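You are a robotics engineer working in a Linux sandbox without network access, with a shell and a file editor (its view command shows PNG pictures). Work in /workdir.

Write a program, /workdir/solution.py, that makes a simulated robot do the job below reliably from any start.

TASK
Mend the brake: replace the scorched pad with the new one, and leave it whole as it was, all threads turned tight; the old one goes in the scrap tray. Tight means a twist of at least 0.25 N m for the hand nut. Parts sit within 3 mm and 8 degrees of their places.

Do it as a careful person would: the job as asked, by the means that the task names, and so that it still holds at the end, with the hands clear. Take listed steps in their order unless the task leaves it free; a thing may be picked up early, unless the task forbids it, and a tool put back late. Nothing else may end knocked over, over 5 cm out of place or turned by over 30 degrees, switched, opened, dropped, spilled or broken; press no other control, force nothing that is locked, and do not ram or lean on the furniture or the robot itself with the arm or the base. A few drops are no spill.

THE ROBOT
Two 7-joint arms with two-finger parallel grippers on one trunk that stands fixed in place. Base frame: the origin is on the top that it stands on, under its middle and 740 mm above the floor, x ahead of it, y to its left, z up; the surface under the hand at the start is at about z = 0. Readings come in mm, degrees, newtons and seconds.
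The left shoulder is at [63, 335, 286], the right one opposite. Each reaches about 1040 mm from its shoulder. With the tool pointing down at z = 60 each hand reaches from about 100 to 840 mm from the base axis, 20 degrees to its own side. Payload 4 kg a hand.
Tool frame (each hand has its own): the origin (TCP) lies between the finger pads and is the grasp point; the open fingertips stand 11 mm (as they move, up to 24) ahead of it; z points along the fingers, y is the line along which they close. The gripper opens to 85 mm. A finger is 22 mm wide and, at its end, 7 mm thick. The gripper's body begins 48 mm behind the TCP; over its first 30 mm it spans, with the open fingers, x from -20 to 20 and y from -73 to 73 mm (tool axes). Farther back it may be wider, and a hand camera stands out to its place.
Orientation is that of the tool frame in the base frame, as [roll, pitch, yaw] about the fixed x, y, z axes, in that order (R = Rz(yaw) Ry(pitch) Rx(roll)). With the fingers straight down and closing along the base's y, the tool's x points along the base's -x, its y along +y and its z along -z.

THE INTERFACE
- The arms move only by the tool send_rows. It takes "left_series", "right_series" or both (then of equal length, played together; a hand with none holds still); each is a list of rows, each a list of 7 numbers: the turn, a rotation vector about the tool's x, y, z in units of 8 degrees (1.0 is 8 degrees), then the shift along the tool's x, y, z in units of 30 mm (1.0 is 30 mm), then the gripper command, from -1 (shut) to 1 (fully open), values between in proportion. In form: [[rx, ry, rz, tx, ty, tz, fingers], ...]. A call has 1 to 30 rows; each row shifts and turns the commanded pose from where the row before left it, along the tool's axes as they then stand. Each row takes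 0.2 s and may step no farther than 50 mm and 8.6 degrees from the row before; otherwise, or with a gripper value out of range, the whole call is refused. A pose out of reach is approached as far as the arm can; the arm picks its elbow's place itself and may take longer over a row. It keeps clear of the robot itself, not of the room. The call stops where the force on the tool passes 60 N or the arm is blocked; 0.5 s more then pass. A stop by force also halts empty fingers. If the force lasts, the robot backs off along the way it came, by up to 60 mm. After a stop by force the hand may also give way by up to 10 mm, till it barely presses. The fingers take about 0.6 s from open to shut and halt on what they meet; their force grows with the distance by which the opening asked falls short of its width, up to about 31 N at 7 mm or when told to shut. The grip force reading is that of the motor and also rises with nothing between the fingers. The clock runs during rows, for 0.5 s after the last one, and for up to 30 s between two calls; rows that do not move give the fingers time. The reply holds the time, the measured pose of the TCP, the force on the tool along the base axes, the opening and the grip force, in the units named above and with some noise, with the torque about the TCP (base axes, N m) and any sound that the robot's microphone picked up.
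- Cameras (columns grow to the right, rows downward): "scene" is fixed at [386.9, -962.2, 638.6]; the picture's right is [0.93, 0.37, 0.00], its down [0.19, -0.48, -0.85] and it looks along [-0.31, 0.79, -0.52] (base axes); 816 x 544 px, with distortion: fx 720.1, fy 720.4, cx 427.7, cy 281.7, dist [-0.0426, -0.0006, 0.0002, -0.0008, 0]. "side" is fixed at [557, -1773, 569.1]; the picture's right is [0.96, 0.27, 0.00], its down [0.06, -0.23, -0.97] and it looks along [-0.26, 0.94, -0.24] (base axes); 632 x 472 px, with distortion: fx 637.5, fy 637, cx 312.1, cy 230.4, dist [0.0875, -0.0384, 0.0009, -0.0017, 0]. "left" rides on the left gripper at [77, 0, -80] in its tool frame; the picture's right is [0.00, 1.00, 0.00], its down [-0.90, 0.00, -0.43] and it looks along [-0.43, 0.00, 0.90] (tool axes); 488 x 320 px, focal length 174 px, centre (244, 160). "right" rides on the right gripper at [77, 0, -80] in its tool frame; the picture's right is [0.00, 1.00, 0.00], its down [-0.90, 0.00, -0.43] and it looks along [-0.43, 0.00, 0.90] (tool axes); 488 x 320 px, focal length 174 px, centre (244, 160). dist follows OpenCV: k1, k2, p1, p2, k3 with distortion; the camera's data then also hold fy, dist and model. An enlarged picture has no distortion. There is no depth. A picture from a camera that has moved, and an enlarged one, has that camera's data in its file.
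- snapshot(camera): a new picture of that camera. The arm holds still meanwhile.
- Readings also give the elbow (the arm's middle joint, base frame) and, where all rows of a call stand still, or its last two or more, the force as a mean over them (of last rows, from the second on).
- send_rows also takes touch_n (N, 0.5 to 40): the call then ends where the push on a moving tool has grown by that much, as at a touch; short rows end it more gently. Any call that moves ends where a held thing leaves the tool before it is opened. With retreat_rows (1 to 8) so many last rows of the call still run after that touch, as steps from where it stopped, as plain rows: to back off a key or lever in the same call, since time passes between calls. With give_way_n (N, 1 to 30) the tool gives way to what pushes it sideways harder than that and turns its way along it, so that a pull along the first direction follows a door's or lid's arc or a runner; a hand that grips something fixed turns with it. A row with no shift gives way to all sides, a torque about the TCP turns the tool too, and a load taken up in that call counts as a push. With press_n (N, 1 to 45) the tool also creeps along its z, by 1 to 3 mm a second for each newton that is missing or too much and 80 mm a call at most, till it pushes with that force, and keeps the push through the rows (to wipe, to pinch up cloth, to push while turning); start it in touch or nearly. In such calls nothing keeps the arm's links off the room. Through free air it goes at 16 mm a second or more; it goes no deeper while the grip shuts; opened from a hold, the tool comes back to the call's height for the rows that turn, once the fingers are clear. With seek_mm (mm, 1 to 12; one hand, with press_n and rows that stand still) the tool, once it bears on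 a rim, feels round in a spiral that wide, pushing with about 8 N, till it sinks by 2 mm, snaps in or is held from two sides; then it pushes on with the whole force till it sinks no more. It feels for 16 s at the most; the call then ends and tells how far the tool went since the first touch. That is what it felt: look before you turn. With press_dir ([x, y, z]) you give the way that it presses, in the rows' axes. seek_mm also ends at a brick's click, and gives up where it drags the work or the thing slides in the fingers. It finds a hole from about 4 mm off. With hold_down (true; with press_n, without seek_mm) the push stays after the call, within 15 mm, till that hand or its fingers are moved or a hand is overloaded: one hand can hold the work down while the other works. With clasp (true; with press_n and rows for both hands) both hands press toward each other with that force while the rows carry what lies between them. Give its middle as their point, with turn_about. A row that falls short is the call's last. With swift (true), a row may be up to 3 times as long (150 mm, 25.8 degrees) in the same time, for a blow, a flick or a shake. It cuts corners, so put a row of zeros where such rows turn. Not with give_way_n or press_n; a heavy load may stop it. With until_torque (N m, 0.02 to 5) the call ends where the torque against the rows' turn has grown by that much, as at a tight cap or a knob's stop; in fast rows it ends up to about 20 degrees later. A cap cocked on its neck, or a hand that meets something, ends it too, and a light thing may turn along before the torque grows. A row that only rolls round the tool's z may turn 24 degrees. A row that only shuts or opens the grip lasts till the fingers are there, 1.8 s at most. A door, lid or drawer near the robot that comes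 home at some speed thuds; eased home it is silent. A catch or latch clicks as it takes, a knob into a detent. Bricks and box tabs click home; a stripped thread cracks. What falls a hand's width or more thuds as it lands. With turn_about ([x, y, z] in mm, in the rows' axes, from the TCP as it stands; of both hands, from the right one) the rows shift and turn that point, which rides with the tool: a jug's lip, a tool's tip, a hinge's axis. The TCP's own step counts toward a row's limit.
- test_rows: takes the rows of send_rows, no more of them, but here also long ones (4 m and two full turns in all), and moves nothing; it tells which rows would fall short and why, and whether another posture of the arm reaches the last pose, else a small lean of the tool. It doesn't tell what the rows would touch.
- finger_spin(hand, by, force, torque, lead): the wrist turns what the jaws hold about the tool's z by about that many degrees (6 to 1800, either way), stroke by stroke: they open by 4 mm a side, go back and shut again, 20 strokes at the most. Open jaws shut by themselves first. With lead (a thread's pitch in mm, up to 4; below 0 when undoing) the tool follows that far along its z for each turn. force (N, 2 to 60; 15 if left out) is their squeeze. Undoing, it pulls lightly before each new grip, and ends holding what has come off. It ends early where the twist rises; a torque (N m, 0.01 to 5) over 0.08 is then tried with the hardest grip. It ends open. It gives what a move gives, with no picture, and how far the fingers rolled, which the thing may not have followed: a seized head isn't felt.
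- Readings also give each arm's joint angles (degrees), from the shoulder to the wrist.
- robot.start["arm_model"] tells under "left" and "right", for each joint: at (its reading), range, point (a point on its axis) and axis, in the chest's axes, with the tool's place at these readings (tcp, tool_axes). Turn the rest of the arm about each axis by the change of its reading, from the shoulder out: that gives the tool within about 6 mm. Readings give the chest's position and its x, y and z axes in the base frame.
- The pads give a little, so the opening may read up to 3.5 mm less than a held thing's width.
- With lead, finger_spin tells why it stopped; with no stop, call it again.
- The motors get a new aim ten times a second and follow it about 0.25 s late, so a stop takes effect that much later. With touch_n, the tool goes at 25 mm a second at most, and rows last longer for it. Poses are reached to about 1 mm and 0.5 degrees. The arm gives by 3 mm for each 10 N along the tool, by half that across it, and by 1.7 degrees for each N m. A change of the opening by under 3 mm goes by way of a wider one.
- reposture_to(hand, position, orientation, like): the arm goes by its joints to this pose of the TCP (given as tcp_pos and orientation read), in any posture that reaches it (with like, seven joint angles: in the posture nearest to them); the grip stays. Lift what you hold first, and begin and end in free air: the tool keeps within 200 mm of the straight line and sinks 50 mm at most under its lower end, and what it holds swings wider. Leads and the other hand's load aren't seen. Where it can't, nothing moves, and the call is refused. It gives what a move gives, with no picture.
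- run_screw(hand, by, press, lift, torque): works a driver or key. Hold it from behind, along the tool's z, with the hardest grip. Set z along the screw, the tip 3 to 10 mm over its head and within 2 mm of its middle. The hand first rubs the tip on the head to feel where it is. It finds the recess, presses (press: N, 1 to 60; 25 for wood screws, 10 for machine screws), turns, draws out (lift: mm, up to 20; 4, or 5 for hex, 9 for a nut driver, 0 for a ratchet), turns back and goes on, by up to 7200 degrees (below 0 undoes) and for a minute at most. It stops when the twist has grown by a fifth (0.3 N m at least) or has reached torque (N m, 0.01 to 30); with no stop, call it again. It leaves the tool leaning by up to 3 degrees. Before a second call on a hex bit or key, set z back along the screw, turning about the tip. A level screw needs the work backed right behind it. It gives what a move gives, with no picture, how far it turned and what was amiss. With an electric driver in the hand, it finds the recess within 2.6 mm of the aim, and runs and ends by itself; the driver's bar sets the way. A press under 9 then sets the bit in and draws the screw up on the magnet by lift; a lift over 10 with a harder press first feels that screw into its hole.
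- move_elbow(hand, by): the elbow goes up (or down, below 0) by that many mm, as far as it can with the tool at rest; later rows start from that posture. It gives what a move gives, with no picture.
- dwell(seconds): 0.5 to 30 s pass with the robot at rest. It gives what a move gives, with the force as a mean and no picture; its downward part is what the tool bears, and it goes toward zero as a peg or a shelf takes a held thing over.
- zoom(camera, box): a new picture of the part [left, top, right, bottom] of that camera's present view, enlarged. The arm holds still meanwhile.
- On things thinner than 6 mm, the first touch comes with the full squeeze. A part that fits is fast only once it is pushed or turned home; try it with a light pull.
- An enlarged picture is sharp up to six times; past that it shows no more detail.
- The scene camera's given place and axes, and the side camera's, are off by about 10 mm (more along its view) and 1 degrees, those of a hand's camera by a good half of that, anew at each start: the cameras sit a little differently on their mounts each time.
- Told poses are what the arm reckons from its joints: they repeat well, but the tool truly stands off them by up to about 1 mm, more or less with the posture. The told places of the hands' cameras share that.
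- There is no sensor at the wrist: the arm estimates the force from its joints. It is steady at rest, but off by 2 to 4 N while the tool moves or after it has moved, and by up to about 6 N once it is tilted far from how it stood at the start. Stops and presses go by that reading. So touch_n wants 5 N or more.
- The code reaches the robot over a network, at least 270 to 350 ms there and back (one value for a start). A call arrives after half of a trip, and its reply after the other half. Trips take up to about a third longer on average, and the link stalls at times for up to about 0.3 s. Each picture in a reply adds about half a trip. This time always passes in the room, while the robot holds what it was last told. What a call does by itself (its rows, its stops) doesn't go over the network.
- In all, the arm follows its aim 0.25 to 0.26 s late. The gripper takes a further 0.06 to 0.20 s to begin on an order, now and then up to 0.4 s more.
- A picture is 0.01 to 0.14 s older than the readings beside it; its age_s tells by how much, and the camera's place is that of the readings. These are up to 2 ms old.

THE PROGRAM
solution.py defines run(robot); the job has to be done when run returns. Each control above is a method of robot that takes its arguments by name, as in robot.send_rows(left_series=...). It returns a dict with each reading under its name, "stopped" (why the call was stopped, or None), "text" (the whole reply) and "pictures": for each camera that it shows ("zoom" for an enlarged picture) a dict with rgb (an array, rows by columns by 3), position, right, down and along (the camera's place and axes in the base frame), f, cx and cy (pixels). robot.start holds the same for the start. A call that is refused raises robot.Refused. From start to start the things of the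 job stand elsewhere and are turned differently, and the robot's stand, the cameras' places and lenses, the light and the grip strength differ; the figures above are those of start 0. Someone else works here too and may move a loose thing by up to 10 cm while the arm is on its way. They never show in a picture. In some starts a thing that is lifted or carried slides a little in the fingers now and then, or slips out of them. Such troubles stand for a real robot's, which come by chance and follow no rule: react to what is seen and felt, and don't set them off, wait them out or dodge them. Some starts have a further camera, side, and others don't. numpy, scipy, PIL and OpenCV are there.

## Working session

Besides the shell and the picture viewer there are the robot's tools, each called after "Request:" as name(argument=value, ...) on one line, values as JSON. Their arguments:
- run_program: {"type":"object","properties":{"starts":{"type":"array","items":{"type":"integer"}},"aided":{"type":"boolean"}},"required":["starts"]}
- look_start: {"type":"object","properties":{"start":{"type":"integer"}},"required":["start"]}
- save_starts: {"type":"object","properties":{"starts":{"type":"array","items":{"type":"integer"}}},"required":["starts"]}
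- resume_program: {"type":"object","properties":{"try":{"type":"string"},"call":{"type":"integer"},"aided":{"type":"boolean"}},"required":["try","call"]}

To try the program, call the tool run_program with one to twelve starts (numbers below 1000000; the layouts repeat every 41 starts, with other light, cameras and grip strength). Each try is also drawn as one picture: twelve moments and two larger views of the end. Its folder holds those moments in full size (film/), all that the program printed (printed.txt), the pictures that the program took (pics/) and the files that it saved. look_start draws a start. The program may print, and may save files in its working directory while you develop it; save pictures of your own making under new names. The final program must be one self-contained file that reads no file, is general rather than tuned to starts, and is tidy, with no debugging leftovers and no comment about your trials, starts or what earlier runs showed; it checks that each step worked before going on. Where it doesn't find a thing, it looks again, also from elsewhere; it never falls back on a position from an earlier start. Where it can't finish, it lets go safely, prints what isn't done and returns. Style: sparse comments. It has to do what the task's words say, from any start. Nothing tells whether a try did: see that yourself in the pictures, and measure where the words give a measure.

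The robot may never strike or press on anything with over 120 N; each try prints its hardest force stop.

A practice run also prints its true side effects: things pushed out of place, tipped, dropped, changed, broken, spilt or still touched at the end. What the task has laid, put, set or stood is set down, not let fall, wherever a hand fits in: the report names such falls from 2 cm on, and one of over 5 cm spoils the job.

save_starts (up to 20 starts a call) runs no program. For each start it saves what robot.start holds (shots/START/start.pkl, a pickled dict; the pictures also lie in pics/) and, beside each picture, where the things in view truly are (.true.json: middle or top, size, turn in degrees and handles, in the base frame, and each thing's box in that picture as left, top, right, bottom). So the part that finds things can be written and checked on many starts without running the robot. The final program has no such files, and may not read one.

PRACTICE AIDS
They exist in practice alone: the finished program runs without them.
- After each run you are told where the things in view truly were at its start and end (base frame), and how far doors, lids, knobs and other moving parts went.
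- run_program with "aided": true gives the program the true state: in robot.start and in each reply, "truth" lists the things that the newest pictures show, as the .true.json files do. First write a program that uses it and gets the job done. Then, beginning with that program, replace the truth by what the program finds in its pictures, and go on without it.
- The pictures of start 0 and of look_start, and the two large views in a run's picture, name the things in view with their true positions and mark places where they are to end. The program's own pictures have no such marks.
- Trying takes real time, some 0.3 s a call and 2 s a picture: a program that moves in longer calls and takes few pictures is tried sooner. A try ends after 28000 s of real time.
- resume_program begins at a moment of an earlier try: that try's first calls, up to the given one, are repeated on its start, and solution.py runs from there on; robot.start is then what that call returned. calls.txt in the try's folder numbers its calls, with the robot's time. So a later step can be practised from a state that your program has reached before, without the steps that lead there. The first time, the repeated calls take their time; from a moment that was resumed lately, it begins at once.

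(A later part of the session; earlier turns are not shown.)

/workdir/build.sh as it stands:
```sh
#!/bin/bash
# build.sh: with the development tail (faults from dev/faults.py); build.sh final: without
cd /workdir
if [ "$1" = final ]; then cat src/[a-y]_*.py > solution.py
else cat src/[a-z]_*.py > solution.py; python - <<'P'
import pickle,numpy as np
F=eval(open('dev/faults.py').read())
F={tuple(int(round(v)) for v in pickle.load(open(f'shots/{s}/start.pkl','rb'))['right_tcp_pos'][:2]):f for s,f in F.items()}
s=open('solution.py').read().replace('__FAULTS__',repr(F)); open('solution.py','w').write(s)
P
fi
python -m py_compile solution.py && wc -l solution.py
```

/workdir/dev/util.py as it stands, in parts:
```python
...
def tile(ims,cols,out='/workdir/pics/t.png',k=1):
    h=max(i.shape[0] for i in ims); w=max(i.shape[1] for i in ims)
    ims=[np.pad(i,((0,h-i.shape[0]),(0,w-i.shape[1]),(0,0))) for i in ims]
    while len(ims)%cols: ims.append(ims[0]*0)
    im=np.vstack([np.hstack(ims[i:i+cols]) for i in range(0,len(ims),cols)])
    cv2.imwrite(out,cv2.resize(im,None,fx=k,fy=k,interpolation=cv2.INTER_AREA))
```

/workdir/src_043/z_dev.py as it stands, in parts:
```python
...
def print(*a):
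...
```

```bash
cd /workdir && ./build.sh final && cp solution.py dev/final_v2.py && rm -rf src_046 && cp -r src src_046 && awk 'length>120' solution.py | wc -l && grep -n "#" solution.py | grep -v -- "----" && grep -nE "pickle|open\(|truth|note\(" solution.py; python3 -m pyflakes solution.py 2>&1 | head
```

```text
2005 solution.py
0
127:    half: float         # half its height
128:    barrels: tuple      # (radius, bottom, top) about its middle, from the lowest up
130:    width: float        # between the shut fingers
131:    opening: float      # of the fingers round it
132:    depth: float        # how far the fingertips reach past its middle
133:    seat: float         # height of its middle in the brake
658:    colours = [part.colour] + ["steel"] * (part.colour == "black")      # black glares from straight above
763:        self.reach = None       # of the bench from the brake, to its four sides
764:        self.pocket = None      # the middle of the pad that is to be replaced
767:        self.lost = {}          # where each missing part was last known to be
768:        self.reserved = {}      # spots that are kept for a part
769:        self.shunned = []       # spots that have given trouble
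797:        if alone:       # there is nothing for it to lean on
1122:        # the arm itself gives the other one's base a wider berth
1129:        # where the tool can come in line with the forearm, the wrist may flip over
1284:        # go part of the way and raise the elbow again, or back out of a corner
1341:        self.views = []         # wide ones, of the search in hand
1562:        self.seat_grasps = {part: (0.0, [0.0]) for part in (*STACK, OLD_PAD)}       # heading, leans
1682:        # a leaning part may right itself in the fingers
1693:        if hold.part is NUT and hold.doubtful:      # one view does not tell which way up it is
1728:LOOSE = THREAD_START - 1.2      # a nut above this may be off its thread
python3.13: No module named pyflakes
```

Request:
run_program(starts=[505,506,507,508,509,510,511,512,513,514,515,516])

```text
start 505: the program ran to its end; ended at 629 s after 273 calls; force stops 0; side effects: none; picture: runs/046_start505/film.png
truly, at the start (base frame, mm): new pad middle [256.0, -526.0, 10.0], turned 86.0 degrees; pad middle [243.0, -314.0, 32.0], turned -45.0 degrees; pad middle [255.0, -272.0, 32.0], turned -45.0 degrees; pad middle [170.0, -294.0, 32.0], turned -45.0 degrees; pressure plate middle [212.0, -283.0, 52.0], turned -45.0 degrees; brake spring middle [212.0, -283.0, 73.0], turned -45.0 degrees; thrust collar middle [212.0, -283.0, 88.0], turned -45.0 degrees; hand nut middle [212.0, -283.0, 102.0], turned -45.0 degrees; scorched pad middle [201.0, -325.0, 32.0], turned -45.0 degrees; scrap tray top [467.0, -453.0, 4.0], turned -45.0 degrees; leaflet middle [389.0, -47.0, 133.0], turned -44.0 degrees; scrap tray middle [467.0, -453.0, 15.0], turned -45.0 degrees
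truly, at the end (base frame, mm): new pad middle [201.0, -325.0, 32.0], turned -98.0 degrees; pad middle [243.0, -314.0, 32.0], turned -45.0 degrees; pad middle [255.0, -271.0, 32.0], turned -45.0 degrees; pad middle [170.0, -294.0, 32.0], turned -45.0 degrees; pressure plate middle [212.0, -283.0, 52.0], turned 57.0 degrees; brake spring middle [213.0, -283.0, 73.0], turned 31.0 degrees; thrust collar middle [212.0, -283.0, 88.0], turned -47.0 degrees; hand nut middle [212.0, -283.0, 102.0], turned -2.0 degrees; scorched pad middle [465.0, -448.0, 14.0], turned 21.0 degrees; scrap tray top [467.0, -453.0, 4.0], turned -45.0 degrees; leaflet middle [389.0, -47.0, 133.0], turned -44.0 degrees; scrap tray middle [467.0, -453.0, 15.0], turned -45.0 degrees
Setback: the brake spring slipped out of the fingers.
The brake is mended.

start 506: the program ran to its end; ended at 624 s after 275 calls; force stops 0; side effects: none; picture: runs/046_start506/film.png
truly, at the start (base frame, mm): new pad middle [392.0, -369.0, 10.0], turned -156.0 degrees; pad middle [243.0, -314.0, 32.0], turned -45.0 degrees; pad middle [181.0, -252.0, 32.0], turned -45.0 degrees; pad middle [170.0, -294.0, 32.0], turned -45.0 degrees; pressure plate middle [212.0, -283.0, 52.0], turned -45.0 degrees; brake spring middle [212.0, -283.0, 73.0], turned -45.0 degrees; thrust collar middle [212.0, -283.0, 88.0], turned -45.0 degrees; hand nut middle [212.0, -283.0, 102.0], turned -45.0 degrees; scorched pad middle [201.0, -325.0, 32.0], turned -45.0 degrees; scrap tray top [225.0, -487.0, 4.0], turned -32.0 degrees; leaflet middle [435.0, -176.0, 133.0], turned -42.0 degrees; scrap tray middle [225.0, -487.0, 15.0], turned -32.0 degrees
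truly, at the end (base frame, mm): new pad middle [200.0, -325.0, 32.0], turned -163.0 degrees; pad middle [243.0, -314.0, 32.0], turned -45.0 degrees; pad middle [181.0, -252.0, 32.0], turned -45.0 degrees; pad middle [170.0, -294.0, 32.0], turned -45.0 degrees; pressure plate middle [212.0, -283.0, 52.0], turned -3.0 degrees; brake spring middle [212.0, -284.0, 73.0], turned -3.0 degrees; thrust collar middle [212.0, -283.0, 88.0], turned -30.0 degrees; hand nut middle [212.0, -283.0, 102.0], turned 2.0 degrees; scorched pad middle [224.0, -485.0, 14.0], turned -32.0 degrees; scrap tray top [225.0, -487.0, 4.0], turned -32.0 degrees; scrap tray middle [225.0, -487.0, 15.0], turned -32.0 degrees; leaflet middle [435.0, -176.0, 133.0], turned -42.0 degrees
Setback: the brake spring slipped out of the fingers.
Setback: the new pad slipped out of the fingers.
The brake is mended.

start 507: the program ran to its end; ended at 648 s after 280 calls; force stops 0; side effects: none; picture: runs/046_start507/film.png
truly, at the start (base frame, mm): new pad middle [275.0, -437.0, 10.0], turned -116.0 degrees; pad middle [172.0, -243.0, 32.0], turned -45.0 degrees; pad middle [184.0, -201.0, 32.0], turned -45.0 degrees; pressure plate middle [141.0, -212.0, 52.0], turned -45.0 degrees; brake spring middle [141.0, -212.0, 73.0], turned -45.0 degrees; thrust collar middle [141.0, -212.0, 88.0], turned -45.0 degrees; hand nut middle [141.0, -212.0, 102.0], turned -45.0 degrees; scorched pad middle [130.0, -255.0, 32.0], turned -45.0 degrees; scrap tray top [396.0, -382.0, 4.0], turned -45.0 degrees; leaflet middle [294.0, 62.0, 133.0], turned -43.0 degrees; scrap tray middle [396.0, -382.0, 15.0], turned -45.0 degrees
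truly, at the end (base frame, mm): new pad middle [130.0, -255.0, 32.0], turned 30.0 degrees; pad middle [172.0, -243.0, 32.0], turned -45.0 degrees; pad middle [184.0, -201.0, 32.0], turned -45.0 degrees; pressure plate middle [142.0, -212.0, 52.0], turned -50.0 degrees; brake spring middle [141.0, -213.0, 73.0], turned -50.0 degrees; thrust collar middle [141.0, -212.0, 88.0], turned -36.0 degrees; hand nut middle [141.0, -212.0, 102.0], turned -34.0 degrees; scorched pad middle [384.0, -371.0, 14.0], turned -74.0 degrees; scrap tray top [396.0, -382.0, 4.0], turned -45.0 degrees; scrap tray middle [396.0, -382.0, 15.0], turned -45.0 degrees; leaflet middle [294.0, 62.0, 133.0], turned -43.0 degrees
Setback: the scorched pad slipped out of the fingers.
The brake is mended.

start 508: the program ran to its end; ended at 574 s after 239 calls; force stops 0; side effects: none; picture: runs/046_start508/film.png
truly, at the start (base frame, mm): new pad middle [118.0, 23.0, 10.0], turned 167.0 degrees; pad middle [150.0, 106.0, 32.0], turned -90.0 degrees; pad middle [188.0, 128.0, 32.0], turned -90.0 degrees; pressure plate middle [150.0, 150.0, 52.0], turned -90.0 degrees; brake spring middle [150.0, 150.0, 73.0], turned -90.0 degrees; thrust collar middle [150.0, 150.0, 88.0], turned -90.0 degrees; hand nut middle [150.0, 150.0, 102.0], turned -90.0 degrees; scorched pad middle [112.0, 128.0, 32.0], turned -90.0 degrees; scrap tray top [210.0, -150.0, 4.0], turned -90.0 degrees; leaflet middle [499.0, 121.0, 133.0], turned -98.0 degrees; scrap tray middle [210.0, -150.0, 15.0], turned -90.0 degrees
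truly, at the end (base frame, mm): new pad middle [112.0, 128.0, 32.0], turned 156.0 degrees; pad middle [150.0, 106.0, 32.0], turned -90.0 degrees; pad middle [188.0, 128.0, 32.0], turned -90.0 degrees; pad middle [150.0, 194.0, 32.0], turned -90.0 degrees; pressure plate middle [150.0, 150.0, 52.0], turned 0.0 degrees; brake spring middle [150.0, 150.0, 73.0], turned -95.0 degrees; thrust collar middle [150.0, 150.0, 88.0], turned -72.0 degrees; hand nut middle [150.0, 150.0, 102.0], turned -48.0 degrees; scorched pad middle [211.0, -147.0, 14.0], turned -123.0 degrees; scrap tray top [210.0, -150.0, 4.0], turned -90.0 degrees; scrap tray middle [210.0, -150.0, 15.0], turned -90.0 degrees; leaflet middle [499.0, 121.0, 133.0], turned -98.0 degrees
The brake is mended.

start 509: the program ran to its end; ended at 618 s after 266 calls; force stops 0; side effects: none; picture: runs/046_start509/film.png
truly, at the start (base frame, mm): new pad middle [234.0, -37.0, 10.0], turned 59.0 degrees; pad middle [100.0, -156.0, 32.0], turned 90.0 degrees; pressure plate middle [100.0, -200.0, 52.0], turned 90.0 degrees; brake spring middle [100.0, -200.0, 73.0], turned 90.0 degrees; thrust collar middle [100.0, -200.0, 88.0], turned 90.0 degrees; hand nut middle [100.0, -200.0, 102.0], turned 90.0 degrees; scorched pad middle [138.0, -178.0, 32.0], turned 90.0 degrees; scrap tray top [134.0, 35.0, 4.0], turned -103.0 degrees; scrap tray middle [134.0, 35.0, 15.0], turned -103.0 degrees
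truly, at the end (base frame, mm): new pad middle [138.0, -178.0, 32.0], turned 84.0 degrees; pad middle [100.0, -156.0, 32.0], turned 90.0 degrees; pressure plate middle [100.0, -200.0, 52.0], turned 87.0 degrees; brake spring middle [101.0, -200.0, 73.0], turned 90.0 degrees; thrust collar middle [100.0, -200.0, 88.0], turned 87.0 degrees; hand nut middle [100.0, -200.0, 102.0], turned 90.0 degrees; scorched pad middle [130.0, 33.0, 14.0], turned 49.0 degrees; scrap tray top [134.0, 35.0, 4.0], turned -103.0 degrees; scrap tray middle [134.0, 35.0, 15.0], turned -103.0 degrees; leaflet middle [-139.0, -296.0, 133.0], turned 85.0 degrees
The brake is mended.

start 510: the program ran to its end; ended at 622 s after 256 calls; force stops 0; side effects: none; picture: runs/046_start510/film.png
truly, at the start (base frame, mm): new pad middle [229.0, -540.0, 10.0], turned -142.0 degrees; pad middle [243.0, -314.0, 32.0], turned -45.0 degrees; pad middle [255.0, -272.0, 32.0], turned -45.0 degrees; pressure plate middle [212.0, -283.0, 52.0], turned -45.0 degrees; brake spring middle [212.0, -283.0, 73.0], turned -45.0 degrees; thrust collar middle [212.0, -283.0, 88.0], turned -45.0 degrees; hand nut middle [212.0, -283.0, 102.0], turned -45.0 degrees; scorched pad middle [201.0, -325.0, 32.0], turned -45.0 degrees; scrap tray top [381.0, -381.0, 4.0], turned 155.0 degrees; leaflet middle [527.0, -160.0, 133.0], turned -36.0 degrees; scrap tray middle [381.0, -381.0, 15.0], turned 155.0 degrees
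truly, at the end (base frame, mm): new pad middle [200.0, -326.0, 32.0], turned 35.0 degrees; pad middle [243.0, -314.0, 32.0], turned -45.0 degrees; pad middle [255.0, -272.0, 32.0], turned -45.0 degrees; pressure plate middle [212.0, -283.0, 52.0], turned 72.0 degrees; brake spring middle [213.0, -283.0, 73.0], turned -49.0 degrees; thrust collar middle [212.0, -283.0, 88.0], turned -60.0 degrees; hand nut middle [212.0, -283.0, 102.0], turned 18.0 degrees; scorched pad middle [381.0, -379.0, 14.0], turned -27.0 degrees; scrap tray top [381.0, -381.0, 4.0], turned 155.0 degrees; scrap tray middle [381.0, -381.0, 15.0], turned 155.0 degrees; leaflet middle [527.0, -160.0, 133.0], turned -36.0 degrees
The brake is mended.

start 511: the program ran to its end; ended at 569 s after 241 calls; force stops 0; side effects: none; picture: runs/046_start511/film.png
truly, at the start (base frame, mm): new pad middle [46.0, -190.0, 10.0], turned 178.0 degrees; pad middle [188.0, -72.0, 32.0], turned -90.0 degrees; pad middle [150.0, -6.0, 32.0], turned -90.0 degrees; pad middle [112.0, -28.0, 32.0], turned -90.0 degrees; pressure plate middle [150.0, -50.0, 52.0], turned -90.0 degrees; brake spring middle [150.0, -50.0, 73.0], turned -90.0 degrees; thrust collar middle [150.0, -50.0, 88.0], turned -90.0 degrees; hand nut middle [150.0, -50.0, 102.0], turned -90.0 degrees; scrap tray top [205.0, -235.0, 4.0], turned 10.0 degrees; leaflet middle [466.0, -34.0, 133.0], turned -100.0 degrees; scrap tray middle [205.0, -235.0, 15.0], turned 10.0 degrees
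truly, at the end (base frame, mm): new pad middle [112.0, -72.0, 32.0], turned -156.0 degrees; pad middle [150.0, -94.0, 32.0], turned -90.0 degrees; pad middle [150.0, -6.0, 32.0], turned -90.0 degrees; pad middle [112.0, -28.0, 32.0], turned -91.0 degrees; pressure plate middle [150.0, -50.0, 52.0], turned -128.0 degrees; brake spring middle [151.0, -50.0, 73.0], turned -91.0 degrees; thrust collar middle [150.0, -50.0, 88.0], turned -90.0 degrees; hand nut middle [150.0, -50.0, 102.0], turned -42.0 degrees; scorched pad middle [204.0, -234.0, 14.0], turned -176.0 degrees; scrap tray top [205.0, -235.0, 4.0], turned 10.0 degrees; scrap tray middle [205.0, -235.0, 15.0], turned 10.0 degrees; leaflet middle [466.0, -34.0, 133.0], turned -100.0 degrees
Setback: the pressure plate does not come to rest there.
The brake is mended.

start 512: the program ran to its end; ended at 562 s after 235 calls; force stops 0; side effects: none; picture: runs/046_start512/film.png
truly, at the start (base frame, mm): new pad middle [173.0, -124.0, 10.0], turned -169.0 degrees; pad middle [50.0, -106.0, 32.0], turned 90.0 degrees; pressure plate middle [50.0, -150.0, 52.0], turned 90.0 degrees; brake spring middle [50.0, -150.0, 73.0], turned 90.0 degrees; thrust collar middle [50.0, -150.0, 88.0], turned 90.0 degrees; hand nut middle [50.0, -150.0, 102.0], turned 90.0 degrees; scorched pad middle [88.0, -128.0, 32.0], turned 90.0 degrees; scrap tray top [156.0, 20.0, 4.0], turned -133.0 degrees
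truly, at the end (base frame, mm): new pad middle [88.0, -128.0, 32.0], turned 105.0 degrees; pad middle [50.0, -106.0, 32.0], turned 90.0 degrees; pressure plate middle [50.0, -150.0, 52.0], turned 89.0 degrees; brake spring middle [50.0, -150.0, 73.0], turned 90.0 degrees; thrust collar middle [50.0, -150.0, 88.0], turned 105.0 degrees; hand nut middle [50.0, -150.0, 102.0], turned 142.0 degrees; scorched pad middle [157.0, 17.0, 14.0], turned 176.0 degrees; scrap tray top [156.0, 20.0, 4.0], turned -133.0 degrees; scrap tray middle [156.0, 20.0, 15.0], turned -133.0 degrees; leaflet middle [-207.0, -150.0, 133.0], turned 87.0 degrees
The brake is mended.

start 513: the program ran to its end; ended at 620 s after 252 calls; force stops 0; side effects: none; picture: runs/046_start513/film.png
truly, at the start (base frame, mm): new pad middle [174.0, -279.0, 10.0], turned 152.0 degrees; pad middle [40.0, -110.0, 32.0], turned -45.0 degrees; pad middle [28.0, -153.0, 32.0], turned -45.0 degrees; pressure plate middle [71.0, -141.0, 52.0], turned -45.0 degrees; brake spring middle [71.0, -141.0, 73.0], turned -45.0 degrees; thrust collar middle [71.0, -141.0, 88.0], turned -45.0 degrees; hand nut middle [71.0, -141.0, 102.0], turned -45.0 degrees; scorched pad middle [59.0, -184.0, 32.0], turned -45.0 degrees; scrap tray top [325.0, -311.0, 4.0], turned -45.0 degrees; leaflet middle [242.0, 40.0, 133.0], turned -44.0 degrees; scrap tray middle [325.0, -311.0, 15.0], turned -45.0 degrees
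truly, at the end (base frame, mm): new pad middle [59.0, -184.0, 32.0], turned -51.0 degrees; pad middle [102.0, -173.0, 32.0], turned -45.0 degrees; pad middle [40.0, -110.0, 32.0], turned -45.0 degrees; pad middle [28.0, -153.0, 32.0], turned -45.0 degrees; pressure plate middle [71.0, -141.0, 52.0], turned 138.0 degrees; brake spring middle [70.0, -141.0, 73.0], turned -44.0 degrees; thrust collar middle [71.0, -141.0, 88.0], turned -45.0 degrees; hand nut middle [71.0, -141.0, 102.0], turned 0.0 degrees; scorched pad middle [327.0, -312.0, 14.0], turned -41.0 degrees; scrap tray top [325.0, -311.0, 4.0], turned -45.0 degrees; scrap tray middle [325.0, -311.0, 15.0], turned -45.0 degrees; leaflet middle [242.0, 40.0, 133.0], turned -44.0 degrees
The brake is mended.

start 514: the program ran to its end; ended at 686 s after 267 calls; force stops 0; side effects: none; picture: runs/046_start514/film.png
truly, at the start (base frame, mm): new pad middle [247.0, -542.0, 10.0], turned -160.0 degrees; pad middle [243.0, -314.0, 32.0], turned -45.0 degrees; pad middle [224.0, -240.0, 32.0], turned -45.0 degrees; pad middle [181.0, -252.0, 32.0], turned -45.0 degrees; pad middle [170.0, -294.0, 32.0], turned -45.0 degrees; pressure plate middle [212.0, -283.0, 52.0], turned -45.0 degrees; brake spring middle [212.0, -283.0, 73.0], turned -45.0 degrees; thrust collar middle [212.0, -283.0, 88.0], turned -45.0 degrees; hand nut middle [212.0, -283.0, 102.0], turned -45.0 degrees; scorched pad middle [201.0, -325.0, 32.0], turned -45.0 degrees; scrap tray top [375.0, -380.0, 4.0], turned 8.0 degrees; leaflet middle [456.0, -78.0, 133.0], turned -60.0 degrees; scrap tray middle [375.0, -380.0, 15.0], turned 8.0 degrees
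truly, at the end (base frame, mm): new pad middle [200.0, -325.0, 32.0], turned 1.0 degrees; pad middle [243.0, -314.0, 32.0], turned -45.0 degrees; pad middle [224.0, -240.0, 32.0], turned -45.0 degrees; pad middle [181.0, -252.0, 32.0], turned -45.0 degrees; pad middle [169.0, -294.0, 32.0], turned -46.0 degrees; pressure plate middle [212.0, -283.0, 52.0], turned 42.0 degrees; brake spring middle [212.0, -283.0, 73.0], turned -46.0 degrees; thrust collar middle [212.0, -282.0, 88.0], turned -28.0 degrees; hand nut middle [212.0, -283.0, 102.0], turned -1.0 degrees; scorched pad middle [373.0, -379.0, 14.0], turned -28.0 degrees; scrap tray top [375.0, -380.0, 4.0], turned 8.0 degrees; scrap tray middle [375.0, -380.0, 15.0], turned 8.0 degrees; leaflet middle [456.0, -78.0, 133.0], turned -60.0 degrees
The brake is mended.

start 515: the program ran to its end; ended at 583 s after 248 calls; force stops 0; side effects: none; picture: runs/046_start515/film.png
truly, at the start (base frame, mm): new pad middle [291.0, -422.0, 10.0], turned 164.0 degrees; pad middle [243.0, -314.0, 32.0], turned -45.0 degrees; pad middle [170.0, -294.0, 32.0], turned -45.0 degrees; pressure plate middle [212.0, -283.0, 52.0], turned -45.0 degrees; brake spring middle [212.0, -283.0, 73.0], turned -45.0 degrees; thrust collar middle [212.0, -283.0, 88.0], turned -45.0 degrees; hand nut middle [212.0, -283.0, 102.0], turned -45.0 degrees; scorched pad middle [201.0, -325.0, 32.0], turned -45.0 degrees; scrap tray top [467.0, -453.0, 4.0], turned -45.0 degrees; leaflet middle [448.0, -113.0, 133.0], turned -52.0 degrees; scrap tray middle [467.0, -453.0, 15.0], turned -45.0 degrees
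truly, at the end (base frame, mm): new pad middle [201.0, -326.0, 32.0], turned 129.0 degrees; pad middle [243.0, -314.0, 32.0], turned -45.0 degrees; pad middle [255.0, -272.0, 32.0], turned -45.0 degrees; pad middle [169.0, -295.0, 32.0], turned -45.0 degrees; pressure plate middle [212.0, -283.0, 52.0], turned 42.0 degrees; brake spring middle [212.0, -284.0, 73.0], turned -47.0 degrees; thrust collar middle [212.0, -283.0, 88.0], turned -48.0 degrees; hand nut middle [212.0, -283.0, 102.0], turned 16.0 degrees; scorched pad middle [471.0, -455.0, 14.0], turned 4.0 degrees; scrap tray top [467.0, -453.0, 4.0], turned -45.0 degrees; leaflet middle [448.0, -113.0, 133.0], turned -52.0 degrees; scrap tray middle [467.0, -453.0, 15.0], turned -45.0 degrees
The brake is mended.

start 516: the program ran to its end; ended at 704 s after 294 calls; force stops 0; side effects: none; picture: runs/046_start516/film.png
truly, at the start (base frame, mm): new pad middle [244.0, -306.0, 10.0], turned -99.0 degrees; pad middle [172.0, -243.0, 32.0], turned -45.0 degrees; pad middle [184.0, -201.0, 32.0], turned -45.0 degrees; pad middle [110.0, -181.0, 32.0], turned -45.0 degrees; pad middle [99.0, -224.0, 32.0], turned -45.0 degrees; pressure plate middle [141.0, -212.0, 52.0], turned -45.0 degrees; brake spring middle [141.0, -212.0, 73.0], turned -45.0 degrees; thrust collar middle [141.0, -212.0, 88.0], turned -45.0 degrees; hand nut middle [141.0, -212.0, 102.0], turned -45.0 degrees; scorched pad middle [130.0, -255.0, 32.0], turned -45.0 degrees; scrap tray top [240.0, -459.0, 4.0], turned 130.0 degrees; leaflet middle [388.0, -108.0, 133.0], turned -42.0 degrees; scrap tray middle [240.0, -459.0, 15.0], turned 130.0 degrees
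truly, at the end (base frame, mm): new pad middle [130.0, -255.0, 32.0], turned 91.0 degrees; pad middle [173.0, -243.0, 32.0], turned -45.0 degrees; pad middle [184.0, -201.0, 32.0], turned -45.0 degrees; pad middle [110.0, -181.0, 32.0], turned -45.0 degrees; pad middle [99.0, -223.0, 32.0], turned -45.0 degrees; pressure plate middle [141.0, -213.0, 52.0], turned -51.0 degrees; brake spring middle [142.0, -212.0, 73.0], turned -52.0 degrees; thrust collar middle [141.0, -212.0, 88.0], turned 13.0 degrees; hand nut middle [141.0, -212.0, 102.0], turned -31.0 degrees; scorched pad middle [238.0, -483.0, 14.0], turned 70.0 degrees; scrap tray top [240.0, -459.0, 4.0], turned 130.0 degrees; scrap tray middle [240.0, -459.0, 15.0], turned 130.0 degrees; leaflet middle [388.0, -108.0, 133.0], turned -42.0 degrees
Setback: the scorched pad slipped out of the fingers.
The brake is mended.
```

```bash
cd /workdir && cmp solution.py dev/final_v2.py && for s in $(seq 505 516); do cmp solution.py runs/046_start$s/solution.py; done; echo "same file"; ls runs/046_start505 runs/046_start505/film; cd dev && python3 - <<'E'
from util import *
ims=[]
for s in range(505,517):
    im=cv2.imread(f'/workdir/runs/046_start{s}/film.png')[600:1000,20:620].copy()
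    cv2.putText(im,str(s),(8,30),0,1,(255,255,255),2); ims.append(im)
tile(ims,3,k=0.9)
E
```

```text
same file
runs/046_start505:
calls.txt
film
film.png
pics
printed.txt
solution.py

runs/046_start505/film:
00_0s.png
01_22s.png
02_55s.png
03_83s.png
04_114s.png
05_147s.png
06_202s.png
07_253s.png
08_322s.png
09_401s.png
10_528s.png
11_629s.png
```

View /workdir/pics/t.png

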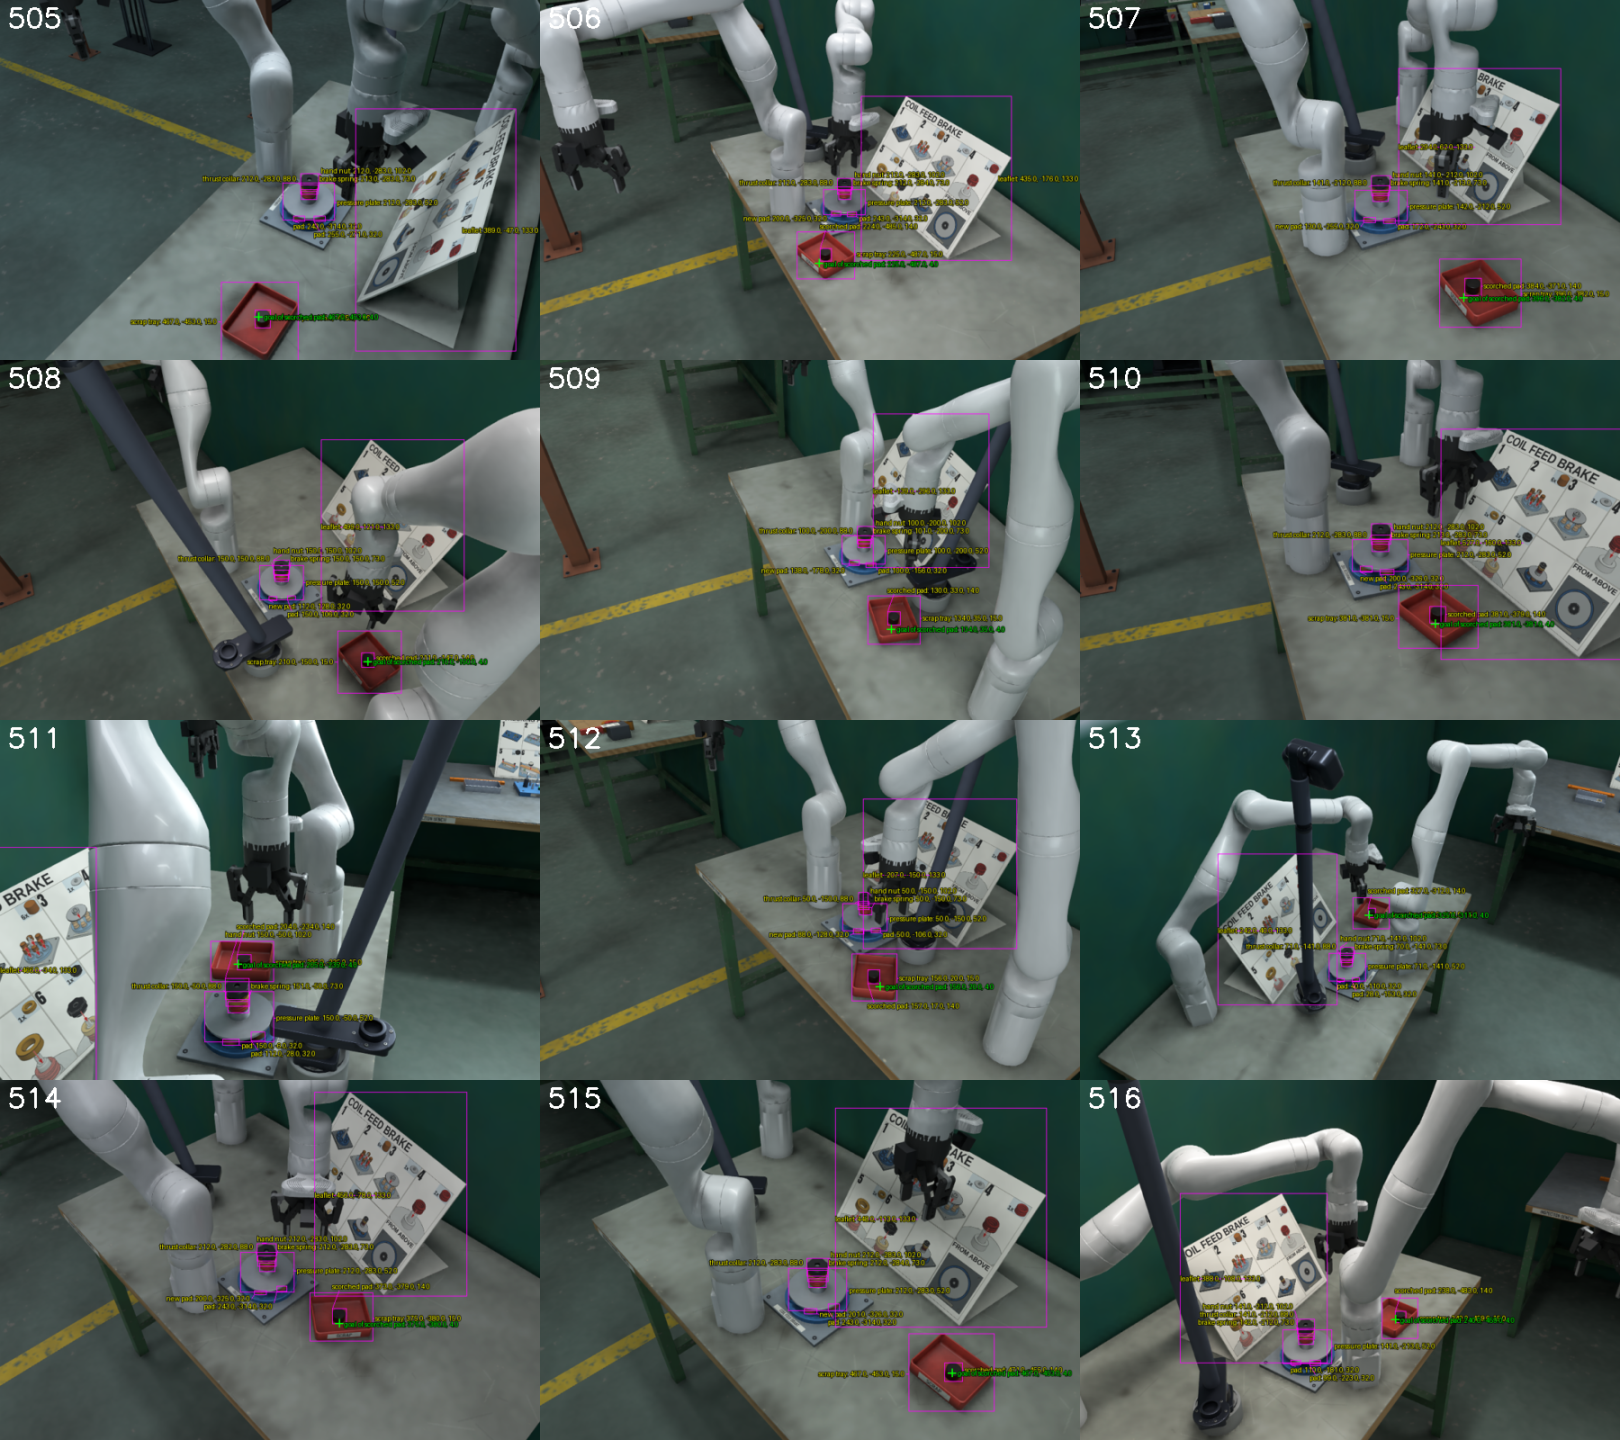

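```bash
cd /workdir/dev && python3 - <<'E'
from util import *
fs=sorted(glob.glob('/workdir/runs/046_start513/pics/*zoom.png'))
print(len(fs))
ims=[]
for f in fs[-16:]:
    im=cv2.resize(cv2.imread(f),(400,262),interpolation=cv2.INTER_AREA); cv2.putText(im,f.split('/')[-1][:3],(4,18),0,.6,(0,255,255)); ims.append(im)
tile(ims,4)
E
```

```text
24
```

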